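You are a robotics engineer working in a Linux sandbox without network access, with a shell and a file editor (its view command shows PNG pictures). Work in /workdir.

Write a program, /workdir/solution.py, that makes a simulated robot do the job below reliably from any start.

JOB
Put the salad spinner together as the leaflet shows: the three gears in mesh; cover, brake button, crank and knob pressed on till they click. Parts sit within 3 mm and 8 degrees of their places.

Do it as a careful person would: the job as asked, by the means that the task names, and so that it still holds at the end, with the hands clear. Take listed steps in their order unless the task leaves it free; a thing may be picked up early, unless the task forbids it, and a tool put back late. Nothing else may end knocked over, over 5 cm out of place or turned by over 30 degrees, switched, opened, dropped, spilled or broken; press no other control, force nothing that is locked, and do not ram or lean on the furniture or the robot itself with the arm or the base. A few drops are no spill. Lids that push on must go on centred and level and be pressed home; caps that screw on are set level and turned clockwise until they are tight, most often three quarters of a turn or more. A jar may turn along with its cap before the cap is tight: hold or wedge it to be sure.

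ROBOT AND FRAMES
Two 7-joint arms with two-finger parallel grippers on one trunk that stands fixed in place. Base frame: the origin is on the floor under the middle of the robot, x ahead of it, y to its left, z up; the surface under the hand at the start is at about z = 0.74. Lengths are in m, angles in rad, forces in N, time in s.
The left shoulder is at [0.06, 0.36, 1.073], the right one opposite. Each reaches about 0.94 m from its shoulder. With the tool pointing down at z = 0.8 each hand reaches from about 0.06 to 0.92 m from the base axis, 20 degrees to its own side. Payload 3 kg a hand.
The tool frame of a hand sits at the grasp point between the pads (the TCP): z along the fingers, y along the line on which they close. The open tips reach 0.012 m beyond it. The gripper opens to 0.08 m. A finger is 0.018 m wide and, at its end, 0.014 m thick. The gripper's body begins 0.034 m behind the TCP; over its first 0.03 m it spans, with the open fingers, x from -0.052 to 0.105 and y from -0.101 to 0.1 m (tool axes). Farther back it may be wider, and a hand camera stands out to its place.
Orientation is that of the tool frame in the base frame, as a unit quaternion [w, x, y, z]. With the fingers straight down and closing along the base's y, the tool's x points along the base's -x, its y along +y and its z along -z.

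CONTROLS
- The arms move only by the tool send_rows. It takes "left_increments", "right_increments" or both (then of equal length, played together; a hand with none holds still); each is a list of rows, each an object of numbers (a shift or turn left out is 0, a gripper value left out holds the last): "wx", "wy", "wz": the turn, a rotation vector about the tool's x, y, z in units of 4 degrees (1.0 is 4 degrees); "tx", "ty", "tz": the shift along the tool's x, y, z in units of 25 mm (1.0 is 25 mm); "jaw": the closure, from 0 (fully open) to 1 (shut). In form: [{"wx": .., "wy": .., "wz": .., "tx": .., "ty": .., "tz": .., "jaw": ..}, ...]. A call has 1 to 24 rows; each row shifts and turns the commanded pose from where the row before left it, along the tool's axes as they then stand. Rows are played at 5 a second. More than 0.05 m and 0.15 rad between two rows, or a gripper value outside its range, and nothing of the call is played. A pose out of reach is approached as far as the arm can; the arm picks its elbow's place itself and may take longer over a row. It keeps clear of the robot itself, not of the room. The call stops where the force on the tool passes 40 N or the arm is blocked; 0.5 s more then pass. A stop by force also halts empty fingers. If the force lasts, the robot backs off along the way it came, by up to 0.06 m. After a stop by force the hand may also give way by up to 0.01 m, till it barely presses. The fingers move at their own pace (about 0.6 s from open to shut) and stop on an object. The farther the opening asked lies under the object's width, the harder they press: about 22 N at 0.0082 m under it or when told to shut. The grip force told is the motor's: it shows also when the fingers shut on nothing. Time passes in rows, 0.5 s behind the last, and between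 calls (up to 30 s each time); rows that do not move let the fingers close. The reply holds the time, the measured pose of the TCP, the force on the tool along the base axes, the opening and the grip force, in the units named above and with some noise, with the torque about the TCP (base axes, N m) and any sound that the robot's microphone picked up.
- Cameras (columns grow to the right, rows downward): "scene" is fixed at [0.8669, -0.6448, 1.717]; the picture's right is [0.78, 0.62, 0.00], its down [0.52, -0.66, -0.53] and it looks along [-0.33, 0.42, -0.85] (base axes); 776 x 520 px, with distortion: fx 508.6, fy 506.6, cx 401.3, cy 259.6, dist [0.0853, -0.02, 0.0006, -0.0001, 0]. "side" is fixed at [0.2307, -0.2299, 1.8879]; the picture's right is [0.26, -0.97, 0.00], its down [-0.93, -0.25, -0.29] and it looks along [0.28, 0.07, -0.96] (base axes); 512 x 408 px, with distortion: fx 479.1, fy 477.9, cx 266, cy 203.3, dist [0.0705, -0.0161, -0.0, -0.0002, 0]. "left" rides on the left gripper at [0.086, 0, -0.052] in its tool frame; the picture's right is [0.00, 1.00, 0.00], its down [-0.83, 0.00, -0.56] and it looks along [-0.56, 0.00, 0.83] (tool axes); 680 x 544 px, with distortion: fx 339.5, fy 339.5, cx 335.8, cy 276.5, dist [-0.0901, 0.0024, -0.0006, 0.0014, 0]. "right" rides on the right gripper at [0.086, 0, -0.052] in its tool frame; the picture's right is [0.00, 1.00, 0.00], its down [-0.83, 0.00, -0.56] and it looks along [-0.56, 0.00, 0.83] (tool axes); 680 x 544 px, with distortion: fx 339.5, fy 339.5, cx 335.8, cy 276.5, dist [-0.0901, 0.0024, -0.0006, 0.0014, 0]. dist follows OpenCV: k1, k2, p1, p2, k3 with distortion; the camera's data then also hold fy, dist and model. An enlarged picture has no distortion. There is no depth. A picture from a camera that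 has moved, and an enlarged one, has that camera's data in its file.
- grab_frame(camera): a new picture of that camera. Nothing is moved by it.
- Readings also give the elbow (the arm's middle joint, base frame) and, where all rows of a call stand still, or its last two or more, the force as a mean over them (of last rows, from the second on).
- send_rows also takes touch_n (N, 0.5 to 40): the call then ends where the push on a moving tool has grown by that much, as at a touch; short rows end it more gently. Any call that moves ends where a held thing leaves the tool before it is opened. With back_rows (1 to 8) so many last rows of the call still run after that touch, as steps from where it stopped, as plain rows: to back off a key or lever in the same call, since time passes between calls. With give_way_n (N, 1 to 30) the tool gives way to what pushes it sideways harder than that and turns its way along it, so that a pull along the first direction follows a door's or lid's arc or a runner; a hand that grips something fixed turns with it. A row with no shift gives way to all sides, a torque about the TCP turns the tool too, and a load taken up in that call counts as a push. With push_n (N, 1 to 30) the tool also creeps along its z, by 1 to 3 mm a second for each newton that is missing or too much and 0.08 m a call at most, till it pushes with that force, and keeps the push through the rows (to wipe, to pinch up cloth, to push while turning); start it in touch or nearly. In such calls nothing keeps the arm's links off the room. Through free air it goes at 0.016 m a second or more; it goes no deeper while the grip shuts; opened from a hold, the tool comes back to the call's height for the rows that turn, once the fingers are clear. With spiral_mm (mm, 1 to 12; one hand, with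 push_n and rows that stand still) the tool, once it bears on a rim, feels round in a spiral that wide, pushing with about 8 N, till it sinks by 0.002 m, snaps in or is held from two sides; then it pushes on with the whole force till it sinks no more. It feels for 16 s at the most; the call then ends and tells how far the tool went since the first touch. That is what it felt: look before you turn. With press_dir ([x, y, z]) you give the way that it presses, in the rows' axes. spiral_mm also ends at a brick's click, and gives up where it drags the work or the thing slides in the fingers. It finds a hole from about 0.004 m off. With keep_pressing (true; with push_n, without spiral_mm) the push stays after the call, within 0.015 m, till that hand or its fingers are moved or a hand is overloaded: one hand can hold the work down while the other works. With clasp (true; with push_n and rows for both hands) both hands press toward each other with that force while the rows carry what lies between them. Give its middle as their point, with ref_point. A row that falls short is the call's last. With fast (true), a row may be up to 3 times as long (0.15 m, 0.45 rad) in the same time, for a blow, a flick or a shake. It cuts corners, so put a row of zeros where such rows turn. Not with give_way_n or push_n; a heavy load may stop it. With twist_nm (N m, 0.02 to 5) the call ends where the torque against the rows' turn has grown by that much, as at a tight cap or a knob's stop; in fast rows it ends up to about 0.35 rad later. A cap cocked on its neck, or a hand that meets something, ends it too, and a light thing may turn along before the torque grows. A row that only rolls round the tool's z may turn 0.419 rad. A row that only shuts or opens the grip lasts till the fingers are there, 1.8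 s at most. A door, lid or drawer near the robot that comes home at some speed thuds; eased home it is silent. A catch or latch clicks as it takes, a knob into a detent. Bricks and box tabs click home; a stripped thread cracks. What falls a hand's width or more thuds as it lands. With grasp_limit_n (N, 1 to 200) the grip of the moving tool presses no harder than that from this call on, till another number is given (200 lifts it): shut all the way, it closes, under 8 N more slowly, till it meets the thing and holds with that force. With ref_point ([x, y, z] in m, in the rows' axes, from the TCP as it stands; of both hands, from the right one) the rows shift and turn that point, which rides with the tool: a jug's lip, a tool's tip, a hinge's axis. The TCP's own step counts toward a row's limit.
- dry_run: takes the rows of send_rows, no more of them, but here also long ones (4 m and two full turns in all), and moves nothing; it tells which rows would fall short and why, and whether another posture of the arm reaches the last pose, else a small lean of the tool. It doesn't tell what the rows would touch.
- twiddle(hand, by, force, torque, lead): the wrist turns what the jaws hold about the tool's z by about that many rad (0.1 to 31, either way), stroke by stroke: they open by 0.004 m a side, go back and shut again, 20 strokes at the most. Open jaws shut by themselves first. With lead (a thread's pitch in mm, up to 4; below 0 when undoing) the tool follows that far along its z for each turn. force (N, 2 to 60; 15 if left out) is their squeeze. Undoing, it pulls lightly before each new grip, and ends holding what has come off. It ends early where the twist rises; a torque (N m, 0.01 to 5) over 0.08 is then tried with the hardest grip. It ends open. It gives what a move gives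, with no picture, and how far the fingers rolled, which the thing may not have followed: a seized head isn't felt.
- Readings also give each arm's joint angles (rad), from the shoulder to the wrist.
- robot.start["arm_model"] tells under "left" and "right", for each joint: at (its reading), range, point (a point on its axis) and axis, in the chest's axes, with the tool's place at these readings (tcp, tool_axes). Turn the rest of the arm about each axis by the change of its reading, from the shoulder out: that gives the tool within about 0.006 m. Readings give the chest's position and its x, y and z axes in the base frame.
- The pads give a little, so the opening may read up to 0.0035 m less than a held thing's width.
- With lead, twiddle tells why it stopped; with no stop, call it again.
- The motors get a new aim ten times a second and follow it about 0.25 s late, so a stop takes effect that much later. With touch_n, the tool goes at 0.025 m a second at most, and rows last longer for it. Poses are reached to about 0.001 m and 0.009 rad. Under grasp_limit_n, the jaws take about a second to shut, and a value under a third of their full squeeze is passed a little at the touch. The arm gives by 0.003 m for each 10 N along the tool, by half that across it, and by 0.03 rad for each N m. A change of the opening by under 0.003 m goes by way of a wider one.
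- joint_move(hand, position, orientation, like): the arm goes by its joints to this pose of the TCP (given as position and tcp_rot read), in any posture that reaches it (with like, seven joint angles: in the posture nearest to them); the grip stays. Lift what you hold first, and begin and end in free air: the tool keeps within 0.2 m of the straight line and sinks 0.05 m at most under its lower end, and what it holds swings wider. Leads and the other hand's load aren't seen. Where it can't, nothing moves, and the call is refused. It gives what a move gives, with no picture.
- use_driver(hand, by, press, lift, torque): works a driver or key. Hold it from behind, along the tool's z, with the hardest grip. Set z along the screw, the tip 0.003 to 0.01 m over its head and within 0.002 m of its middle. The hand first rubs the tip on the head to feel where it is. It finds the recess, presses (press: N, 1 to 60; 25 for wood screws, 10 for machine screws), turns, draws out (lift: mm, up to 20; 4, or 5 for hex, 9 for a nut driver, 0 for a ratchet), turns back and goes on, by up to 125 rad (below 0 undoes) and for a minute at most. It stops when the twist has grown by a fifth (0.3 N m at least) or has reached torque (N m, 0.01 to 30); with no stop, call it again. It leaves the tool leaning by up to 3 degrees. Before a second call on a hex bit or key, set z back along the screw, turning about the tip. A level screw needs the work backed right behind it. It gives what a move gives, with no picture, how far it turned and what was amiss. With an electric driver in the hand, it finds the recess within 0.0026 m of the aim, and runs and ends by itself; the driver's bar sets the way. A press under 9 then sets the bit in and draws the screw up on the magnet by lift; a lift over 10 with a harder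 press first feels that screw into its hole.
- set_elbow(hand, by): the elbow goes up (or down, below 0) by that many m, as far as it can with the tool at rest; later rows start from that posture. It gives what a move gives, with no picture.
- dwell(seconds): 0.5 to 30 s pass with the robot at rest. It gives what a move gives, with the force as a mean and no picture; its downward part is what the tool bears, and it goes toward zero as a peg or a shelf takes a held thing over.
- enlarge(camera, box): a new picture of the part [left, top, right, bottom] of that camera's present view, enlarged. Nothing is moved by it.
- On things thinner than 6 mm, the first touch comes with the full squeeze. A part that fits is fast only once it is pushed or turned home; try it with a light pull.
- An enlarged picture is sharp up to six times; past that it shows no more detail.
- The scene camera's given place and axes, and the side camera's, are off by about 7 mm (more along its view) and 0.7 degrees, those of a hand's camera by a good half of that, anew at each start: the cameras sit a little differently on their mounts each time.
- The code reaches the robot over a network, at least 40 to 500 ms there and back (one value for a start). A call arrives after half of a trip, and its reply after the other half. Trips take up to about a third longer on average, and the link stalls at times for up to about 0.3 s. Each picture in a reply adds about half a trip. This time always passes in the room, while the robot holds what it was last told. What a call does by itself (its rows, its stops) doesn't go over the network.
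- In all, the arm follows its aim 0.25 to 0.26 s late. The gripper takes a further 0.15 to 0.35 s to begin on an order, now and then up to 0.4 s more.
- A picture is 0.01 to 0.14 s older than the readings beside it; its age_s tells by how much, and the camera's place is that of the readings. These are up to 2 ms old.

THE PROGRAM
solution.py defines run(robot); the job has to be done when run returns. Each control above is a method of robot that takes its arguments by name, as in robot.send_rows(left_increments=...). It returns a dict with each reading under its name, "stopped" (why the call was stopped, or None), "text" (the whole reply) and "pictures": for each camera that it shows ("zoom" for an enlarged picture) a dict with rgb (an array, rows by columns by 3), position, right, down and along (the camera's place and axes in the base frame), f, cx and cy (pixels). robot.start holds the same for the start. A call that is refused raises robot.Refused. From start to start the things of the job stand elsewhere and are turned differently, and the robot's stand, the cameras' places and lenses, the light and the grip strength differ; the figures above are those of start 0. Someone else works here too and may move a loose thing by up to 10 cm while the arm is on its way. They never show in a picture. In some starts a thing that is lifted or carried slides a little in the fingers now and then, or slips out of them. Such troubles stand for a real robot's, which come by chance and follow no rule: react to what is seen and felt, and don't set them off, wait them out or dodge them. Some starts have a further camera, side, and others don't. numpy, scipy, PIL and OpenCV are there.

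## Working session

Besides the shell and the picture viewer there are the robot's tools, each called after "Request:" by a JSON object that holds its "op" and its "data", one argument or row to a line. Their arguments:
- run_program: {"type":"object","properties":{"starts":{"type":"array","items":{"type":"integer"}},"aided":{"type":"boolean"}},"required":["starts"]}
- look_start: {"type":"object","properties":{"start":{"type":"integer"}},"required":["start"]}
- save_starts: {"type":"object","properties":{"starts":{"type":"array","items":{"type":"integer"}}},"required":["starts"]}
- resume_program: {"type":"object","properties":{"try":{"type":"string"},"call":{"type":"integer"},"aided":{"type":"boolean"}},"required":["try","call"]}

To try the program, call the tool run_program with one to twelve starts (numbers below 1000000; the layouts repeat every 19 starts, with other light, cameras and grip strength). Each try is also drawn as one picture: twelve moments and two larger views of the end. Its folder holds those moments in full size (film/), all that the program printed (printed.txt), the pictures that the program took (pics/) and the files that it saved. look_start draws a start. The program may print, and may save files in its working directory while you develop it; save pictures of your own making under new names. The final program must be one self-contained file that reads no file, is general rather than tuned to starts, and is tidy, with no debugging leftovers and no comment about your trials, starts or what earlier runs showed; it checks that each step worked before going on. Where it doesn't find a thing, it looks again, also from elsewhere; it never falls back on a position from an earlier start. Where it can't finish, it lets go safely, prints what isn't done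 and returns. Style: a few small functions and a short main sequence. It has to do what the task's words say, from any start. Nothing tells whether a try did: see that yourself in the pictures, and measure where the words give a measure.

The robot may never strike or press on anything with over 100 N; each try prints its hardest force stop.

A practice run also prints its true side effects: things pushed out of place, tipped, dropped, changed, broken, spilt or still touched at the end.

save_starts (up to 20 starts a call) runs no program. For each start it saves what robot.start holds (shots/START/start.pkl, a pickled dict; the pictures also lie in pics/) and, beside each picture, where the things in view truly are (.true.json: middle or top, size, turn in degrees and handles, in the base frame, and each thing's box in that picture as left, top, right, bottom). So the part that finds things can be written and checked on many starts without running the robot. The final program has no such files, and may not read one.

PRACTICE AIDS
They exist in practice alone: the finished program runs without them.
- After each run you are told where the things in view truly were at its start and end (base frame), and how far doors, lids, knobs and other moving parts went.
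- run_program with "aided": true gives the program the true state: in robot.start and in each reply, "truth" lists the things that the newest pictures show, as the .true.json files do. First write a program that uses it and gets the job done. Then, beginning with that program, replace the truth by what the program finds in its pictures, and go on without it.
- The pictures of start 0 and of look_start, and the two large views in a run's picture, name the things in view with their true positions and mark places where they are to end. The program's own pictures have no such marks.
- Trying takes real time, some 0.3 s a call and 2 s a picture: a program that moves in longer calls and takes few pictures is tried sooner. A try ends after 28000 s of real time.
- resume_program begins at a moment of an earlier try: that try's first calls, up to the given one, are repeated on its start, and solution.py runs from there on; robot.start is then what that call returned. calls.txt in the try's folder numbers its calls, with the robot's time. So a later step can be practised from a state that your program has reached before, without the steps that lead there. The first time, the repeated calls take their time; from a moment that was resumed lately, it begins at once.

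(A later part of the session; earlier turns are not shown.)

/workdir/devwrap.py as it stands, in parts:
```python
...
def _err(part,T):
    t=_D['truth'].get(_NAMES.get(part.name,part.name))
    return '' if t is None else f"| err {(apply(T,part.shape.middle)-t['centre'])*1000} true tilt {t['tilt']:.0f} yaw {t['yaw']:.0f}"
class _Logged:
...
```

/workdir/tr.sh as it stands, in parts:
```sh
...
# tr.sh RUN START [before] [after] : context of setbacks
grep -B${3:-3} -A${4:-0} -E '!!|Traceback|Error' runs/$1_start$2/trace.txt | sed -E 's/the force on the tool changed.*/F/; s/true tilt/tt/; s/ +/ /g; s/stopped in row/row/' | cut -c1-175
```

```bash
cd /workdir && f(){ sed -E 's/the force on the tool changed.*/F/; s/true tilt/tt/; s/ +/ /g; s/stopped in row/row/; s/the force on the tool passed its limit/LIMIT/' | cut -c1-140; }; for s in 228 242; do echo "== $s"; sed -n '/TUCK/,$p' runs/023_start$s/trace.txt | grep -vE 'push|pre off|press T|survey done|in place' | f | head -32; done
```

```text
== 228
 449 #240 TUCK idler gear left side 143 d 95
 459 #244 fit idler gear 1 moved [-0.4 -0.4 0.1] yaw 0.2 tilt 48.3 q 0.70 | err [-0.3 -0.4 0.4] tt 48 yaw -156
 474 #253 picked idler gear opening 29.1 off [-0.8 0. 0.1]
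 487 #258 ===== idler gear
 523 #278 search idler gear r [522.8 -46. 740. ] yaw 23.5 tilt 0.1 q 0.67 1s | err [-0.2 0. -0.5] tt 0 yaw 174
 523 #278 choose right 17 None None 0s 
 537 #279 choose left 6 None None 0s 
 537 #280 choose right 17 tool tilt 27 lean 27 head 140 -> [623.9 90.1 752.4] yaw 30.0 tilt 2.1 head 146 turn None [-0.7 1.4 15.7] 0s ROUGH
 562 #293 picked idler gear opening 28.8 off [-0.2 0. -0.5]
 573 #297 stopped in set_down idler gear : row 19 (right hand): F
 586 #306 fit lid 2 moved [-0.1 0.3 -1. ] yaw -0.1 tilt 0.1 q 0.67 | err [-0.1 -0. -0.6] tt 0 yaw -88
 600 #313 search idler gear l [624.4 90.3 753.2] yaw 0.2 tilt 0.9 q 0.52 1s | err [ 0.4 -0.8 0.7] tt 0 yaw -180
 600 #314 choose left 231 tool tilt 1 lean 0 head -69 -> [ 615.5 -113.2 841.9] yaw 6.9 tilt 0.0 head -63 turn 90 [ 0. 0. 13.] 0s 
 612 #318 fit idler gear 1 moved [-0.3 0.5 -0.6] yaw 0.3 tilt 0.5 q 0.70 | err [ 0.2 -0.3 0.1] tt 0 yaw -180
 619 #322 picked idler gear opening 28.4 off [-0. 0. 0.5]
 622 #324 in hand moved [0. 0.4 0. ] [-0.6 0.3 -0.1] q 0.57 | err [ 0.3 -0.5 0.4] tt 1 yaw -173
 622 #325 fit lid 1 moved [ 0.3 -0.1 0.4] yaw -0.0 tilt 0.2 q 0.62 | err [ 0.3 -0.2 -0.2] tt 0 yaw -88
 622 #325 fit small gear 1 moved [-0.1 -0.4 -0.2] yaw 0.2 tilt 0.9 q 0.59 | err [ 0.7 -0.6 -0.2] tt 0 yaw -94
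 648 #342 fit lid 2 moved [-0.4 -0. 0.7] yaw 0.0 tilt 0.3 q 0.70 | err [-0.1 -0.2 0.5] tt 0 yaw -88
 648 #342 fit idler gear 2 moved [-0.7 0.6 0.3] yaw 0.3 tilt 1.1 q 0.52 | err [-0.3 0.1 0.4] tt 0 yaw -173
 655 #344 TUCK large gear right side 130 d 94
 666 #349 fit large gear 1 moved [ 0.6 0.3 -0.4] yaw 0.1 tilt 0.5 q 0.62 | err [0.5 0. 0.2] tt 0 yaw 176
 680 #358 picked large gear opening 12.3 off [-0.2 -0. 1.2]
 692 #362 stopped in tuck : row 12 (right hand): F
 696 #364 ===== large gear
 737 #385 search large gear r [532. -18.3 740.5] yaw 54.6 tilt 0.3 q 0.59 2s | err [ 0.1 -0.3 0.6] tt 0 yaw -126
 737 #386 choose right 27 tool tilt 15 lean 15 head 130 -> [ 597.5 -144.2 842.8] yaw -0.9 tilt 0.0 head 75 turn 90 [ 0.2 0.9 23.4] 0s 
 765 #399 picked large gear opening 12.1 off [0.4 0. 0.5]
 769 #401 in hand moved [-0.1 -0.2 -0. ] [0. 0.4 0.3] q 0.61 | err [0.2 0.2 0.6] tt 0 yaw 179
 769 #402 fit lid 1 moved [ 5.6 -9.2 -0.2] yaw 2.2 tilt 0.7 q 0.07 | err [-99.4 95.5 -8.7] tt 54 yaw -77
 769 #403 choose right 1 tool tilt 15 lean 15 head 75 -> [503.9 102.1 752.1] yaw -0.0 tilt 0.4 head 76 turn None [ 0.3 1.4 23.8] 0s 
 780 #406 stopped in set_down large gear : row 19 (right hand): F
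== 242
 712 #342 TUCK idler gear right side 280 d 82
 726 #346 fit idler gear 1 moved [-0.3 0.2 -0.5] yaw -0.0 tilt 0.7 q 0.67 | err [-0.3 0. -0.2] tt 0 yaw -50
 743 #355 picked idler gear opening 28.5 off [-0.7 0. 0.3]
 762 #360 stopped in tuck : row 19 (right hand): F
 766 #362 ===== idler gear
 805 #382 search idler gear r [ 540.7 -225.7 740.7] yaw 20.6 tilt 0.7 q 0.52 1s | err [-0.2 0.3 0.2] tt 0 yaw 111
 805 #382 choose right 3 None None 0s 
 805 #383 choose right 3 tool tilt 45 lean 45 head -80 -> [608. 62. 752.1] yaw -120.0 tilt 0.7 head 139 turn None [-0.6 -2.4 17.2] 0s ROUGH
 846 #397 picked idler gear opening 28.3 off [ 0. 0. -0.9]
 864 #402 stopped in set_down idler gear : row 19 (right hand): F
 878 #411 fit lid 2 moved [-0.3 -0.6 -0.2] yaw -0.0 tilt 0.1 q 0.64 | err [-0.5 -0.6 -0.4] tt 0 yaw -63
 892 #418 search idler gear l [608.5 62.6 752.3] yaw -1.3 tilt 0.3 q 0.64 1s | err [ 0.5 0.6 -0.2] tt 0 yaw -31
 892 #419 choose left 316 tool tilt 0 lean 0 head -26 -> [ 550.7 -148.9 842.1] yaw -6.6 tilt 0.0 head -31 turn 60 [ 0. 0. 13.] 0s 
 906 #424 fit idler gear 1 moved [4.9 3.1 0.3] yaw 0.3 tilt 0.8 q 0.05 | err [ 32.5 -79.3 0.1] tt 0 yaw -31
 909 #425 !! transfer idler gear it is no longer where it was seen
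 923 #432 fit lid 2 moved [-0.3 -0.2 0.6] yaw -0.0 tilt 0.2 q 0.64 | err [-0.8 -0.8 0.2] tt 0 yaw -63
 968 #454 search idler gear l [580.7 144.5 752.6] yaw -2.1 tilt 0.4 q 0.66 1s | err [-0.2 -0.5 0.1] tt 0 yaw -31
 968 #455 choose left 340 tool tilt 0 lean 0 head -27 -> [ 550.4 -149.1 842.8] yaw -6.6 tilt 0.0 head -31 turn 60 [ 0. 0. 13.] 0s 
 981 #460 fit idler gear 1 moved [ 0. 0.3 -0.5] yaw 0.1 tilt 0.4 q 0.69 | err [-0.2 -0.2 -0.4] tt 0 yaw -31
 994 #468 picked idler gear opening 29.1 off [0. 0. 0.8]
 998 #470 in hand moved [-0.6 -0.1 0.6] [-0.2 0.1 -0.1] q 0.62 | err [ 0.5 -1. -0. ] tt 1 yaw -36
 998 #471 fit lid 1 moved [ 0.5 0.1 -0.4] yaw -0.7 tilt 0.2 q 0.63 | err [-0.2 -0.8 -0.2] tt 0 yaw -63
 998 #471 fit small gear 1 moved [ 0.1 0. -0.1] yaw 0.2 tilt 0.8 q 0.54 | err [-0.1 -1.1 -0.5] tt 0 yaw 122
 1024 #487 fit lid 2 moved [-0.5 -0.2 0.3] yaw -0.2 tilt 0.3 q 0.63 | err [0.2 0. 0.1] tt 0 yaw -63
 1024 #487 fit idler gear 2 moved [-0.7 0.6 0.5] yaw -0.7 tilt 0.8 q 0.51 | err [0.2 0.1 0.3] tt 0 yaw -37
 1024 #488 TUCK large gear left side 136 d 93
 1035 #493 fit large gear 1 moved [ 0.3 -0.7 -0.2] yaw -0.7 tilt 0.3 q 0.61 | err [ 0.2 -0.7 0.3] tt 0 yaw -89
 1049 #500 picked large gear opening 11.8 off [-0.3 0. 0.3]
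 1062 #504 stopped in tuck : row 9 (left hand): F
 1067 #506 ===== large gear
 1106 #526 search large gear r [448.6 -77.1 741.4] yaw 56.3 tilt 0.1 q 0.45 39s | err [-0.4 -0.1 1.5] tt 0 yaw 146
 1106 #527 choose right 34 tool tilt 15 lean 15 head 141 -> [ 546.7 -185.1 842.6] yaw 29.2 tilt 0.0 head 114 turn 90 [ 0.1 0.9 23.4] 0s 
```

```bash
cd /workdir && f(){ sed -E 's/the force on the tool changed.*/F/; s/true tilt/tt/; s/ +/ /g; s/stopped in row/row/; s/the force on the tool passed its limit/LIMIT/' | cut -c1-130; }; for s in 230 231 232 233 240 241 243 244 245; do echo "== $s"; sed -n '/TUCK/,$p' runs/023_start$s/trace.txt | awk '/TUCK/{print; t=1; next} t==1&&/search/{print; t=2; next} t==2&&/choose.*tilt/{print; t=3; next} t==3&&/picked/{print; t=4; next} t==4&&/fit lid/{print; t=0; next} /passed its|HEARD (thud|pop)/{print}' | grep -v 'picked' | sed -E 's/ \| err.*tt/ /; s/-> .*turn//; s/yaw \S+//g' | f | head -22; done
```

```text
== 230
 610 #277 TUCK idler gear left side 149 d 87
 709 #316 search idler gear r [410.3 -48.1 739.9] tilt 0.2 q 0.51 1s | err [ 0.3 -0.1 -0.6] tt 0 
 732 #319 choose right 21 tool tilt 30 lean 30 head 140 None [-1. 1.5 16. ] 0s ROUGH
 792 #346 fit lid 2 moved [-0.1 0.1 -0.2] tilt 0.1 q 0.69 | err [-0.3 0.3 -0.6] tt 0 
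 1085 #489 TUCK crank left side 169 d 110
 1195 #534 search crank r [367.5 -74.7 740.4] tilt 0.2 q 0.77 1s | err [-0.8 -0.3 0.3] tt 0 
 1204 #536 choose left 26 tool tilt 20 lean 20 head -153 0 [-1.7 -0.4 14.2] 0s 
 1238 #552 fit lid 1 moved [3. 8.6 0.2] tilt 0.6 q 0.09 | err [-77.7 24. -20.9] tt 42 
== 231
 496 #229 TUCK small gear left side 216 d 85
 584 #269 search small gear r [476.7 -92.1 740.7] tilt 0.6 q 0.63 1s | err [ 0.7 -0.1 1.2] tt 0 
 595 #271 choose left 9 tool tilt 33 lean 34 head -140 None [-1.8 1. 15.2] 0s ROUGH
 654 #298 fit lid 2 moved [ 0.4 0.1 -0.5] tilt 0.1 q 0.71 | err [ 0.7 0.1 -0.3] tt 0 
 730 #340 TUCK idler gear left side 170 d 90
 815 #381 search idler gear r [458.1 -28.1 741.2] tilt 0.5 q 0.63 1s | err [ 0.2 -0.1 0.7] tt 0 
 832 #383 choose right 22 tool tilt 24 lean 24 head 170 None [-1.4 0.5 14.4] 0s ROUGH
 887 #410 fit lid 2 moved [ 0. -0. 0.1] tilt 0.2 q 0.66 | err [ 0.7 -0.1 -0.2] tt 0 
 960 #450 TUCK large gear left side 223 d 95
 1046 #489 search large gear r [ 475.4 -111.9 740.6] tilt 0.4 q 0.54 1s | err [0.3 0.2 0.6] tt 0 
 1046 #490 choose right 2 tool tilt 15 lean 15 head 224 0 [-0.8 0.5 23.4] 0s 
 1080 #507 fit lid 1 moved [6.8 4.9 0.1] tilt 0.3 q 0.06 | err [-83.8 -49.1 -14. ] tt 45 
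 1340 #651 stopped in pick crank : row 1 (right hand): LIMIT at 40 N (the readings are from after the
== 232
 426 #221 TUCK small gear right side 112 d 86
 512 #264 search small gear r [586.9 -10.8 778.8] tilt 87.1 q 0.18 21s | err [-25.6 6.4 35. ] tt 0 
 541 #271 choose right 4 tool tilt 45 lean 45 head 100 None [ 0.3 2.5 17.7] 0s ROUGH
 594 #295 fit lid 2 moved [-3.8 -4.6 -0.1] tilt 0.1 q 0.71 | err [-0.1 0.4 -0.6] tt 0 
== 233
 608 #279 TUCK small gear left side 187 d 79
 692 #318 search small gear r [ 529.1 -112.1 740.1] tilt 0.3 q 0.66 1s | err [ 0.1 -0. 0.6] tt 0 
 702 #320 choose right 4 tool tilt 30 lean 30 head 170 None [ 1.8 -0.1 15.8] 0s ROUGH
 764 #348 fit lid 2 moved [ 0.9 0.9 -0.3] tilt 0.1 q 0.58 | err [-0.7 0.5 -0.6] tt 0 
 849 #393 TUCK idler gear left side 175 d 96
 881 #408 HEARD thud
 923 #430 search idler gear r [492.1 -74.7 739.8] tilt 0.4 q 0.63 1s | err [ 0.1 0.3 -0.7] tt 0 
 923 #431 choose right 56 tool tilt 20 lean 20 head 150 60 [-1.3 1.1 14.2] 0s 
 956 #446 fit lid 1 moved [ 0.5 -0.3 -0.3] tilt 0.1 q 0.66 | err [-0.5 -0. -1. ] tt 0 
 988 #464 TUCK large gear left side 141 d 94
 1073 #505 search large gear r [536.8 -39.6 740.8] tilt 0.6 q 0.54 2s | err [0. 0.5 0.8] tt 0 
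 1073 #506 choose right 30 tool tilt 15 lean 15 head 145 0 [-0.7 0.5 23.4] 0s 
 1132 #534 fit lid 2 moved [10.8 9.4 -3.5] tilt 3.7 q 0.09 | err [ 70. 147.9 66.2] tt 0 
 1443 #690 stopped in set_down brake button : row 5 (right hand): LIMIT at 40 N (the readings are from after the
 1594 #776 TUCK crank left side 84 d 97
 1635 #794 stopped in tuck : row 8 (left hand): LIMIT at 41 N (the readings are from after the 
 1681 #818 search crank r [587.8 -93.9 740.5] tilt 0.1 q 0.59 2s | err [-0.4 0.1 0.4] tt 0 
 1681 #819 choose right 397 tool tilt 0 lean 0 head 76 90 [ 0. 0. 13.] 0s 
== 240
 583 #253 TUCK idler gear right side 139 d 90
 680 #294 search idler gear r [416.1 24.1 740.1] tilt 0.4 q 0.48 1s | err [ 0.2 0.1 -0.4] tt 0 
 680 #295 choose right 37 tool tilt 24 lean 24 head 140 None [-1.1 1. 15.5] 0s ROUGH
 747 #321 fit lid 2 moved [-0. -0. -1.] tilt 0.1 q 0.68 | err [ 0.6 0.2 -1. ] tt 0 
 830 #362 TUCK large gear left side 242 d 97
 922 #400 search large gear r [ 439.7 -117.3 740. ] tilt 0.4 q 0.51 2s | err [ 0.6 -0.3 0. ] tt 0 
 939 #402 choose left 2 tool tilt 45 lean 45 head -118 None [-6.6 1. 26.7] 0s 
 1003 #429 fit lid 2 moved [ 5.6 10.4 -1. ] tilt 0.1 q 0.68 | err [-0.3 -0.4 -0.7] tt 0 
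 1138 #497 HEARD pop
 1373 #615 HEARD pop
== 241
 390 #213 TUCK small gear left side 224 d 91
 468 #255 search small gear r [610.4 -68.3 739.7] tilt 0.8 q 0.62 1s | err [-0.6 -0.2 0.2] tt 0 
 480 #257 choose right 2 tool tilt 24 lean 25 head 220 None [-1.5 0.2 18. ] 0s ROUGH
 535 #285 fit lid 2 moved [-0.1 0. 0.2] tilt 0.1 q 0.71 | err [-0.4 -0.3 -0.8] tt 0 
 602 #327 TUCK idler gear left side 237 d 85
 675 #365 search idler gear r [630.6 -78.1 739.9] tilt 0.0 q 0.64 1s | err [-0.4 -0.1 -0.6] tt 0 
 689 #367 choose left 9 tool tilt 30 lean 30 head -120 None [-1.2 -1.3 16. ] 0s ROUGH
 753 #398 fit lid 2 moved [-0.1 -0. -0.1] tilt 0.1 q 0.72 | err [-0.2 0. -0.9] tt 0 
 815 #438 TUCK large gear left side 157 d 91
 864 #466 search large gear l [576.7 431.8 752.5] tilt 0.2 q 0.60 2s | err [-0.4 -0.3 0.6] tt 0 
 864 #467 choose left 548 tool tilt 0 lean 0 head -35 90 [ 0. 0. 23.5] 0s 
 889 #479 fit lid 1 moved [ 0.1 -0.3 0.5] tilt 0.1 q 0.62 | err [-0.1 -0.1 -0.5] tt 0 
 1033 #566 TUCK crank left side 212 d 97
 1106 #605 search crank r [570.9 -68.5 740.2] tilt 0.1 q 0.75 2s | err [-0.7 -0.4 0.1] tt 0 
 1106 #606 choose right 13 tool tilt 25 lean 25 head 219 90 [-2.7 -0.7 15.4] 0s 
 1141 #623 fit lid 1 moved [ 4.9 3.6 -10.8] tilt 1.9 q 0.41 | err [-40.8 131.4 19.3] tt 32 
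 1632 #790 HEARD pop
 1633 #791 stopped in insert crank : row 6 (right hand): LIMIT at 42 N (the readings are from after the
 1901 #932 stopped in pick crank : row 10 (right hand): LIMIT at 40 N (the readings are from after th
== 243
 441 #231 TUCK small gear right side 104 d 85
 517 #270 search small gear r [558.7 -55.9 739.8] tilt 0.3 q 0.36 22s | err [-0.3 0.1 0.3] tt 0 
 547 #277 choose right 7 tool tilt 27 lean 27 head 90 None [ 0.2 1.6 15.6] 0s ROUGH
 597 #302 fit lid 2 moved [-0.2 -0.8 -0.2] tilt 0.1 q 0.67 | err [-0.5 -0.2 -0.5] tt 0 
 660 #342 TUCK idler gear left side 199 d 87
 733 #381 search idler gear r [ 499. -177.9 740.5] tilt 0.6 q 0.63 1s | err [-1. 0.1 0. ] tt 0 
 748 #383 choose left 24 tool tilt 27 lean 27 head -160 None [-1.6 0.1 15.2] 0s ROUGH
 808 #412 fit lid 2 moved [ 0.1 -0. -0. ] tilt 0.2 q 0.67 | err [ 0.3 -0.2 -0.4] tt 0 
 873 #453 TUCK large gear left side 218 d 100
 953 #495 search large gear r [ 504.6 -208.2 739.8] tilt 0.0 q 0.53 2s | err [-0.3 -0.2 -0.2] tt 0 
 953 #496 choose right 2 tool tilt 15 lean 15 head 213 0 [-0.9 0.3 23.4] 0s 
 985 #512 fit lid 1 moved [ 7.2 4.3 -0.2] tilt 0.2 q 0.75 | err [-0.1 -0.3 -0.4] tt 0 
 1035 #543 HEARD thud
 1130 #601 HEARD pop
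 1325 #721 TUCK knob right side 150 d 90
 1414 #763 search knob r [509.6 -93. 740.2] tilt 1.4 q 0.52 0s | err [ 0.3 -0. 0.1] tt 0 
 1431 #766 choose right 18 tool tilt 42 lean 41 head 130 None [-1.9 1.4 16.5] 0s ROUGH
 1480 #794 fit lid 2 moved [ 0.2 -0.4 -0.2] tilt 0.0 q 0.71 | err [ 0.3 0.3 -0.5] tt 0 
== 244
 500 #246 TUCK small gear left side 150 d 88
 586 #289 search small gear l [614.8 104.1 739.7] tilt 0.4 q 0.64 1s | err [0.8 0.1 0.2] tt 0 
 599 #292 choose left 1 tool tilt 30 lean 30 head -210 None [ 1. 1.5 16.2] 0s ROUGH
 653 #320 fit lid 2 moved [0.6 0.1 0.3] tilt 0.0 q 0.74 | err [-0.2 -0.2 -0.7] tt 0 
 710 #358 TUCK idler gear left side 243 d 88
 792 #395 search idler gear l [647. -20.5 740.2] tilt 1.5 q 0.48 1s | err [ 0.1 0.5 -0.3] tt 0 
 792 #396 choose left 11 tool tilt 30 lean 31 head -110 None [-1.3 -1.4 15.7] 0s ROUGH
 852 #423 fit lid 2 moved [0.1 0.2 0.4] tilt 0.1 q 0.70 | err [ 0.2 -0.2 -0.2] tt 0 
 1024 #525 TUCK brake button right side 160 d 91
 1109 #566 search brake button l [603.3 89.9 740.2] tilt 0.3 q 0.74 0s | err [0.4 0.8 0.3] tt 0 
 1121 #568 choose left 1 tool tilt 36 lean 36 head -180 None [-2.1 -0. 15.8] 0s ROUGH
 1174 #597 fit lid 2 moved [-0.5 -0.5 0.1] tilt 0.2 q 0.71 | err [ 0.3 -0.5 -0.7] tt 0 
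== 245
 499 #219 TUCK small gear left side 232 d 82
 587 #261 search small gear l [573.7 23.9 740. ] tilt 0.6 q 0.58 1s | err [-0.2 -0.1 0.5] tt 0 
 587 #262 choose left 2 tool tilt 42 lean 42 head -100 None [-2.4 -0.4 16. ] 0s ROUGH
 644 #287 fit lid 2 moved [-0. -0.1 -0.7] tilt 0.2 q 0.63 | err [-0.2 -0.1 -0.4] tt 0 
 728 #329 TUCK idler gear left side 225 d 82
 811 #365 search idler gear l [565.2 28.1 739.5] tilt 0.7 q 0.47 1s | err [ 0.3 0.1 -1. ] tt 0 
 811 #366 choose left 6 tool tilt 30 lean 31 head -110 None [-1. -1.6 16.4] 0s ROUGH
 868 #388 fit lid 2 moved [-0.2 -0.1 -0.2] tilt 0.2 q 0.67 | err [-0.3 -0.1 -0.9] tt 0 
 939 #425 TUCK large gear right side 218 d 91
 1033 #467 search large gear l [559.7 34.3 739.1] tilt 0.4 q 0.50 1s | err [-0.2 0.4 -0.9] tt 0 
 1033 #468 choose left 1 tool tilt 50 lean 50 head -141 None [-5.3 5. 26.1] 0s 
 1088 #494 fit lid 2 moved [7.8 6.7 0.6] tilt 0.3 q 0.48 | err [ 0.4 -0.4 -0.3] tt 0 
 1220 #565 TUCK brake button right side 211 d 91
 1323 #607 search brake button l [558.3 60.6 740.7] tilt 1.6 q 0.63 0s | err [-0.4 0.7 0.8] tt 0 
 1337 #609 choose left 18 tool tilt 45 lean 46 head -130 None [-1.6 -2.1 17.1] 0s ROUGH
 1392 #636 fit lid 2 moved [-0.3 -0.4 -0.7] tilt 0.1 q 0.69 | err [ 0.3 -0. -0.8] tt 0 
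 1516 #707 TUCK knob right side 133 d 97
 1611 #747 search knob l [572.8 176.5 739.9] tilt 0.3 q 0.72 0s | err [ 0.8 -0.5 -0.3] tt 0 
 1622 #749 choose right 2 tool tilt 40 lean 40 head 131 None [-3.8 4.7 23.3] 0s 
 1681 #776 fit lid 2 moved [ 1.5 -0.6 -0.9] tilt 0.1 q 0.62 | err [-0.1 -0.5 -1.1] tt 0 
```

```bash
cd /workdir && ls && wc -l src/* && cat mk.sh
```

```text
M5.pkl
M5b.pkl
MT7.pkl
build.py
cases.pkl
dev.py
devload.py
devlog.py
devwrap.py
dimfit.py
dims.py
ed.py
exp1.py
exp2.py
exp3.py
exp4.py
exp5.py
exp6.py
exp7.py
exp8.py
fake.py
lib0.py
mk.sh
mont.py
pics
runs
shots
solution.py
src
start0
summ.py
t1.py
t10.py
t11.py
t12.py
t13.py
t14.py
t15.py
t16.py
t17.py
t18.py
t19.py
t2.py
t20.py
t21.py
t22.py
t23.py
t24.py
t25.py
t26.py
t27.py
t28.py
t29.py
t3.py
t30.py
t31.py
t32.py
t33.py
t34.py
t35.py
t36.py
t37.py
t38.py
t39.py
t4.py
t40.py
t41.py
t42.py
t43.py
t44.py
t45.py
t46.py
t47.py
t48.py
t49.py
t5.py
t50.py
t51.py
t52.py
t53.py
t54.py
t55.py
t56.py
t6.py
t7.py
t8.py
t9.py
tr.sh
v
   96 src/a_geometry.py
   97 src/b_shape.py
  180 src/c_fit.py
  140 src/d_parts.py
  162 src/e_arm.py
  111 src/f_survey.py
   60 src/g_search.py
  124 src/h_bench.py
  195 src/i_find.py
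  145 src/j_plan.py
  215 src/k_hands.py
 1525 total
#!/bin/sh
# mk.sh dev | final
cd /workdir
F="src/a_geometry.py src/b_shape.py src/d_parts.py src/c_fit.py src/g_search.py src/e_arm.py src/f_survey.py src/h_bench.py src/i_find.py src/j_plan.py src/k_hands.py"
if [ "$1" = dev ]; then shift; python3 build.py $F devwrap.py "$@"; else python3 build.py $F; fi
python3 -c "import ast;ast.parse(open('solution.py').read())" && python3 -m pyflakes solution.py 2>/dev/null; wc -l solution.py
```

```bash
cd /workdir && cat src/k_hands.py
```

```text
# ---------------------------------------------------------------- handling

def pick(bench, arm, part, hold):
    """Takes hold of the part, after a last look that it is still there; returns its pose in the tool frame."""
    T = bench.poses[part]
    goal = T @ hold.tool
    arm.open(hold.width + 8 * MM)
    bench.travel(arm, hold.backed(goal, 0.035))
    last_look(bench, arm, part)
    arm.move(hold.backed(goal, 0.02), 0.03, touch_n=4)
    arm.settle(hold.backed(goal, 0.02))
    if not arm.move(hold.backed(goal, 0.002), 0.015, touch_n=3) and arm.tool[2, 3] > goal[2, 3] + 4 * MM:
        raise Setback('a finger met something')
    arm.move(goal, 0.005, touch_n=2)
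    arm.open(0)
    if arm.opening < 4 * MM or not hold.rough and abs(arm.opening + MM - hold.width) > 2.5 * MM:
        raise Setback('the fingers did not close on it')
    held = inv(arm.tool) @ T
    if hold.rough:
        arm.move(hold.backed(arm.tool, 0.05), 0.02, touch_n=5)
    return pose((0, -(held @ hold.tool)[1, 3], 0)) @ held


def in_hand(arm, part, held):
    """The part's pose in the tool frame as the camera sees it now; it may have slid."""
    view = arm.picture(apply(rise(-6 * MM) @ arm.tool @ held, part.shape.middle), part.shape.radius + 0.012)
    fits = []
    for slid, swung in itertools.product((0, 6, 12, 18), (0, 12, -12)):
        guess = view.tool @ rise(PAD) @ pitch(swung * DEG) @ rise(slid * MM - PAD) @ held
        fits.append(polish(part.shape, guess, [view], reach=5 * MM, doubt=(2, 2, 2, 5, 5, 5)))
        if fits[-1][1] > SURE:
            break
    T, found = max(fits, key=second)
    if found < SEEN:
        raise Setback('it has shifted in the fingers')
    return inv(view.tool) @ T


def wiggle(arm, reach, angle):
    """Rows that move the tool once along a small figure of eight and turn it to and fro about the vertical."""
    point = arm.tool[:3, 3]
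    sways = [(np.sin(a), np.sin(2 * a)) for a in np.linspace(0, 2 * np.pi, 17)[1:]]
    return arm.rows([pose(point + (reach * u, reach * v, 0)) @ spin(angle * v) @ pose(-point) @ arm.tool
                     for u, v in sways])


def press(arm, part, goal, insist):
    """Lowers the part till it touches and presses it home, harder only once it is nearly there; tells whether it is."""
    heard = len(arm.sounds)
    arm.move(rise(-2 * MM) @ goal, 0.006, touch_n=3)
    for force, restless in ((3, False), (4, True), (7, False), (7, True), (12, False)):
        arm.push(force, wiggle(arm, 0.8 * MM, 4 * DEG) if restless else STILL)
        gap = (arm.tool[2, 3] - goal[2, 3]) / MM
        home = ('snap' in arm.sounds[heard:] and abs(gap) < 5) if part.clicks else abs(gap) < 2.5
        if home or not insist or gap < -3 or restless and gap > (6 if part.clicks else 0):
            break
    return home


def press_on(bench, part):
    """Presses with shut fingers on a part that stands in its place but may not have clicked."""
    point = apply(bench.poses[part], np.array(part.clicks) * MM)
    arm, relief = bench.use(bench.arms_for(point)[0]), bench.relief()
    goal = min((pose(point) @ turn @ rise(0.02) @ DOWN for turn in spins(range(0, 360, 15))),
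               key=lambda T: arm.strain(T) + squeeze(relief, rise(-5 * MM) @ T, 0))
    arm.open(0)
    bench.travel(arm, goal)
    arm.move(rise(-0.012) @ goal, 0.006, touch_n=3)
    arm.push(8)
    arm.move(rise(0.02) @ goal, 0.03)
    bench.clicked.add(part)


def let_go(bench, arm, part, held):
    bench.note(part, arm.tool @ held)
    if arm.force[2] > 3:
        arm.move(rise(0.3 * MM * arm.force[2]) @ arm.tool, 0.01)
    arm.open(arm.opening + 4.5 * MM)
    arm.move(rise(0.035) @ arm.tool, 0.04)


def insert(bench, arm, part, held, turn):
    """Carries the part over its place, aims by camera and presses it home."""
    hover = rise((part.sink + 25) * MM)
    bench.travel(arm, hover @ seat_of(bench, part, turn) @ inv(held), apply(held, part.shape.cloud))
    for attempt in range(4):
        held = in_hand(arm, part, held)
        if LID in bench.stack:
            view = arm.picture(seat_of(bench, part, turn)[:3, 3], 0.065)
            view.covers.append((part.shape, view.tool @ held))
            if not follow(bench, [view], (part.base, part.mate and part.mate[0])):
                raise Setback('the spinner is no longer where it was seen')
        hidden_turn = 30 * attempt if part is DISC else 0  # the disc's hexagon socket does not show from above
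        goal = seat_of(bench, part, turn + hidden_turn) @ inv(held)
        above = rise((part.sink + 3) * MM) @ goal
        arm.move(above, 0.02, touch_n=4)
        arm.settle(above)
        if press(arm, part, goal, insist=part is not DISC or attempt > 1):
            bench.clicked.add(part)
            return let_go(bench, arm, part, held)
        arm.move(hover @ goal, 0.02)
    raise Setback('it would not go on')


def set_down(bench, arm, part, held, rest):
    goal = rest @ inv(held)
    bench.travel(arm, rise(0.025) @ goal, apply(held, part.shape.cloud))
    arm.move(rise(-0.008) @ goal, 0.008, touch_n=2)
    let_go(bench, arm, part, held)
    del bench.poses[part]


def free_hand(bench, arm, part, hold, held):
    """After a setback: sets the part down if it is still held, and lifts the hand clear."""
    if held is not None and arm.opening > 4 * MM:
        now, relief = Hold(inv(held), arm.opening), bench.relief()
        try:
            way = choose(arm, arm.tool @ held, [(0, now)], rests(bench, part, relief), relief)
            if way:
                return set_down(bench, arm, part, held, way[1])
            arm.move(rise(TABLE - arm.tool[2, 3]) @ arm.tool, 0.015, touch_n=3)
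        except Setback:
            pass
    if held is not None:
        bench.lose(part)
    if arm.opening < hold.width + 4 * MM:
        arm.open(hold.width + 8 * MM)
    arm.move(hold.backed(arm.tool, 0.05), 0.04)


def transfer(bench, part):
    """Takes the part to its place or, if no hold allows that, to a free spot from where one does."""
    arm, hold, goal, turn = plan(bench, part)
    held, grasp = None, bench.poses[part] @ hold.tool
    try:
        held = pick(bench, arm, part, hold)
        if turn is None:
            set_down(bench, arm, part, held, goal)
        else:
            insert(bench, arm, part, held, turn)
    except Setback:
        bench.mishaps.append(grasp)
        free_hand(bench, arm, part, hold, held)
        raise


# ---------------------------------------------------------------- the job

def take_stock(bench):
    """Charts the table, calibrates the hand cameras and finds the parts; the bowl once more at the end."""
    survey(bench)
    chart(bench)
    for arm in bench.arms:
        calibrate(bench, arm)
    chart(bench)
    find(bench, BOWL)
    for part in (DISC, LID, BASKET, LARGE, IDLER, BUTTON, SMALL, COVER, CRANK, KNOB):
        if part not in bench.poses:
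            with contextlib.suppress(Setback, Stuck):  # it is looked for again when its turn comes
                find(bench, part)
    find(bench, BOWL)


def advance(bench, part):
    """Takes the next step with this part; tells whether none was left to take."""
    T = bench.poses[part] if part in bench.poses else find(bench, part)
    if distance(T, seat_of(bench, part, 0)) > 0.04 or not part.clicks:
        bench.clicked.discard(part)
    seated, clicked = in_place(bench, part), part in bench.clicked
    if part.base not in bench.stack and T[2, 3] < TABLE + 0.025:
        fit(bench, part.base)
    elif not (seated or clicked):
        transfer(bench, part)
    elif part.clicks and not (seated and clicked):
        press_on(bench, part)
    else:
        return True
    return False


def fit(bench, part):
    """Puts the part in its place and sees that it sits there; tries again after setbacks."""
    for attempt in range(13):
        try:
            if attempt:
                inspect(bench, part)
            if advance(bench, part):
                bench.stack.append(part)
                return
        except Setback as setback:
            print(f'{part.name}: {setback}')
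    raise Stuck(f'the {part.name} would not go into its place')


def secure(bench):
    """Presses the parts that click on once more if one was heard to come loose."""
    if any('pop' in arm.sounds for arm in bench.arms):
        for part in (COVER, BUTTON, CRANK, KNOB):
            press_on(bench, part)


def run(robot):
    bench = Bench(robot)
    try:
        take_stock(bench)
        for part in STEPS:
            fit(bench, part)
        secure(bench)
        print('The salad spinner is put together.')
    except (Setback, Stuck) as trouble:
        missing = [part.name for part in STEPS if part not in bench.stack]
        print(f'Stopped because {trouble}. Not fitted: {", ".join(missing) or "nothing"}.')
    for arm in bench.arms:
        with contextlib.suppress(Setback):
            bench.park(arm)
```

```bash
cd /workdir && cat src/j_plan.py
```

```text
# ---------------------------------------------------------------- choosing how to hold a part and where to put it

@dataclass
class Hold:
    tool: np.ndarray  # the tool's pose in the part's frame
    width: float
    rough: bool = False  # it only serves to get the part out of a tight place

    def backed(self, T, length):
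        """The tool's pose so far back from T on its way in: from above or, in a tight place, along the fingers."""
        return T @ rise(-length) if self.rough else rise(length) @ T


def squeeze(relief, T, opening):
    """A cost for how close the hand comes to things at this pose; infinite if it would meet one."""
    if relief.room(T, hand_cloud(opening)) < -0.5 * MM:
        return np.inf
    return sum(relief.room(T, hand_cloud(opening, spare)) < -0.5 * MM for spare in (1.5, 3))


def holds(bench, arm, part, step):
    """The ways in which this arm can take hold of the part, so many degrees apart, each with a cost."""
    T, relief = bench.poses[part], bench.relief()
    level = np.arctan2(T[2, 1], T[2, 0]) / DEG
    for rank, (middle, width, angles) in enumerate(part.grips):
        turns = spins(level + np.arange(0, 360, step) if angles is None else angles)
        for turn, lean in itertools.product(turns, range(-180, 180, 5)):
            for back in (0, 1.5, 3, 4.5, 6):
                tool = middle @ turn @ pitch(lean * DEG) @ rise(PAD + back * MM) @ DOWN
                tilt = tilt_of(T @ tool @ DOWN)
                if tilt > 56 * DEG or arm.strain(T @ tool) == np.inf:
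                    break
                cost = squeeze(relief, T @ tool, width + 8 * MM)
                if cost < np.inf:
                    cost += arm.strain(T @ tool) + 1.5 * bench.mishaps_at(T @ tool)
                    yield cost + tilt / (40 * DEG) + back / 2 + 2 * rank, Hold(tool, width)
                    break


def pinches(bench, arm, part):
    """The ways to slide the wide open fingers round the part however it lies, also in under the bowl's rim."""
    relief, hand = bench.relief(), hand_cloud(0.08)
    low = Relief(bench.boards, [cloud[cloud[:, 2] < TABLE + 0.04] for cloud in bench.clouds()])
    for turn, lean in itertools.product(spins(range(0, 360, 10)), range(-48, 49, 3)):
        T = pose(bench.hints[part]) @ turn @ pitch(lean * DEG) @ rise(PAD) @ DOWN
        lift = max(0, MM - low.room(T, hand))
        T = rise(lift) @ T
        if lift < 0.011 and arm.strain(T) < np.inf and relief.room(T, hand[hand[:, 2] < -0.015]) > 0:
            cost = arm.strain(T) + squeeze(relief, T @ rise(-0.03), 0.08) + lift / (4 * MM)
            yield cost, Hold(inv(bench.poses[part]) @ T, 0.072, rough=True)


def seats(bench, part):
    """Offers, for a hold, the part's possible places on the spinner: (cost, pose, turn)."""
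    options = [(seat_of(bench, part, turn), turn) for turn in part.fits]
    if part in (LID, CRANK):
        facing = -90 * DEG if part is LID else yaw_of(bench.poses[LID]) + np.pi
        options = [min(options, key=lambda option: abs(wrap(yaw_of(option[0]) - facing)))]

    def offer(hold):
        lean, aside, dip = tilt_of(hold.tool @ DOWN), np.linalg.norm(hold.tool[:2, 3]), max(0, -hold.tool[2, 0])
        usable = lean < 31 * DEG and aside < 0.02 and dip < 0.2  # a camera that dips more sees the part edge on
        return [(lean / (8 * DEG) + 4 * dip, T, turn) for T, turn in options if usable and not hold.rough]
    return offer


def free_spots(bench, part, relief, count=4):
    """Level, empty places among the parts; best near this one, clear of tall things and in both arms' reach."""
    step = 4 * MM
    heights = cv2.dilate(relief.fine, np.ones((5, 5)))[::4, ::4]
    size = 2 * int((np.linalg.norm(part.shape.cloud[:, :2], axis=1).max() + 0.022) / step) + 1
    uneven = cv2.morphologyEx(heights, cv2.MORPH_GRADIENT, cv2.getStructuringElement(cv2.MORPH_ELLIPSE, (size, size)))
    places = CORNER + step * np.moveaxis(np.indices(heights.shape), 0, -1)
    known = np.concatenate([*bench.boards, [hint[:2] for hint in bench.hints.values()]])
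    table = cv2.fillConvexPoly(np.zeros(heights.shape), cv2.convexHull(np.int32((known - CORNER)[:, ::-1] / step)), 1)
    clear = step * cv2.distanceTransform(np.uint8(heights < TABLE + 0.035), cv2.DIST_L2, 5)
    cost = np.linalg.norm(places - bench.hints[part][:2], axis=2) + 4 * np.maximum(0, 0.13 - clear)
    for arm in bench.arms:
        away = np.linalg.norm(places - arm.shoulder[:2], axis=2)
        cost += 3 * np.maximum(0, away - 0.72) + 3 * np.maximum(0, 0.42 - away)
    cost[(uneven > MM) | (heights > TABLE + BOARD + MM) | (table == 0)] = np.inf
    while count and cost.min() < np.inf:
        at = np.unravel_index(cost.argmin(), cost.shape)
        yield np.array([*places[at], heights[at]])
        cost[np.linalg.norm(places - places[at], axis=2) < 0.08] = np.inf
        count -= 1


def rests(bench, part, relief):
    """Offers, for a hold, ways to set the part down as upright and as handy as may be: (cost, pose, None)."""
    (middle, width, angles), seat = part.grips[0], seats(bench, part)
    tools = [middle @ turn @ rise(PAD) @ DOWN for turn in spins(range(0, 360, 30) if angles is None else angles)]
    wanted = [(arm, tool) for arm, tool in itertools.product(bench.arms, tools)
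              if any(arm.strain(T @ tool) < 2 for _, T, _ in seat(Hold(tool, width)))]
    places = []
    for (rank, spot), turn in itertools.product(enumerate(free_spots(bench, part, relief)), spins(range(0, 360, 30))):
        T = pose(spot) @ turn
        next_holds = [arm.strain(T @ tool) + squeeze(relief, T @ tool, width) for arm, tool in wanted]
        places.append((rank / 2 + min([4, *next_holds]), T))

    def offer(hold):
        stances = []
        for lean in range(-45, 60, 5):
            T = pitch(lean * DEG) @ DOWN @ inv(hold.tool)
            T = spin(-yaw_of(T)) @ T
            T = pose(-np.r_[apply(T, part.shape.middle)[:2], apply(T, part.shape.cloud[::7])[:, 2].min()]) @ T
            if apply(T @ hold.tool, hand_cloud(hold.width))[:, 2].min() > -0.5 * MM:
                stances.append((tilt_of(T) / (3 * DEG) + abs(lean) / 40, T))
        return [(cost + price, P @ T, None) for cost, T in sorted(stances, key=first)[:3] for price, P in places]
    return offer


def choose(arm, start, held, offer, relief):
    """The cheapest hold and goal that the arm can do, as (hold, goal, turn); None if there is none."""
    options = [(cost + price, hold, T, turn) for cost, hold in held for price, T, turn in offer(hold)]
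    checked = []
    for cost, hold, T, turn in sorted(options, key=first):
        if len(checked) >= 12 and cost > checked[11][0]:
            break
        cost += arm.strain(T @ hold.tool)
        if cost < np.inf:
            cost += squeeze(relief, T @ hold.tool, hold.width + 3 * MM)
            cost += abs(arm.heading(T @ hold.tool) - arm.heading(start @ hold.tool)) / 3
        if cost < np.inf:
            checked = sorted([*checked, (cost, hold, T, turn)], key=first)
    for _, hold, T, turn in checked[:12]:
        if arm.reaches(*(rise(up) @ P @ hold.tool for P, up in ((start, 0), (start, 0.06), (T, 0.06), (T, 0)))):
            return hold, T, turn
    return None


def plan(bench, part):
    """The arm, hold, goal and turn for taking the part to its place or else to a free spot (the turn is then None)."""
    T, relief = bench.poses[part], bench.relief(without=part)
    for ways in (functools.partial(holds, step=15), functools.partial(holds, step=5), pinches):
        options = {arm: list(ways(bench, arm, part)) for arm in bench.arms_for(T[:3, 3], bench.hints[BOWL])}
        offers = [seats(bench, part)] if part.base in bench.stack else []
        for offer, arm in itertools.product([*offers, rests(bench, part, relief)], options):
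            way = options[arm] and choose(bench.use(arm), T, options[arm], offer, relief)
            if way:
                return arm, *way
    del bench.poses[part]
    raise Setback('there is no way to take hold of it')
```

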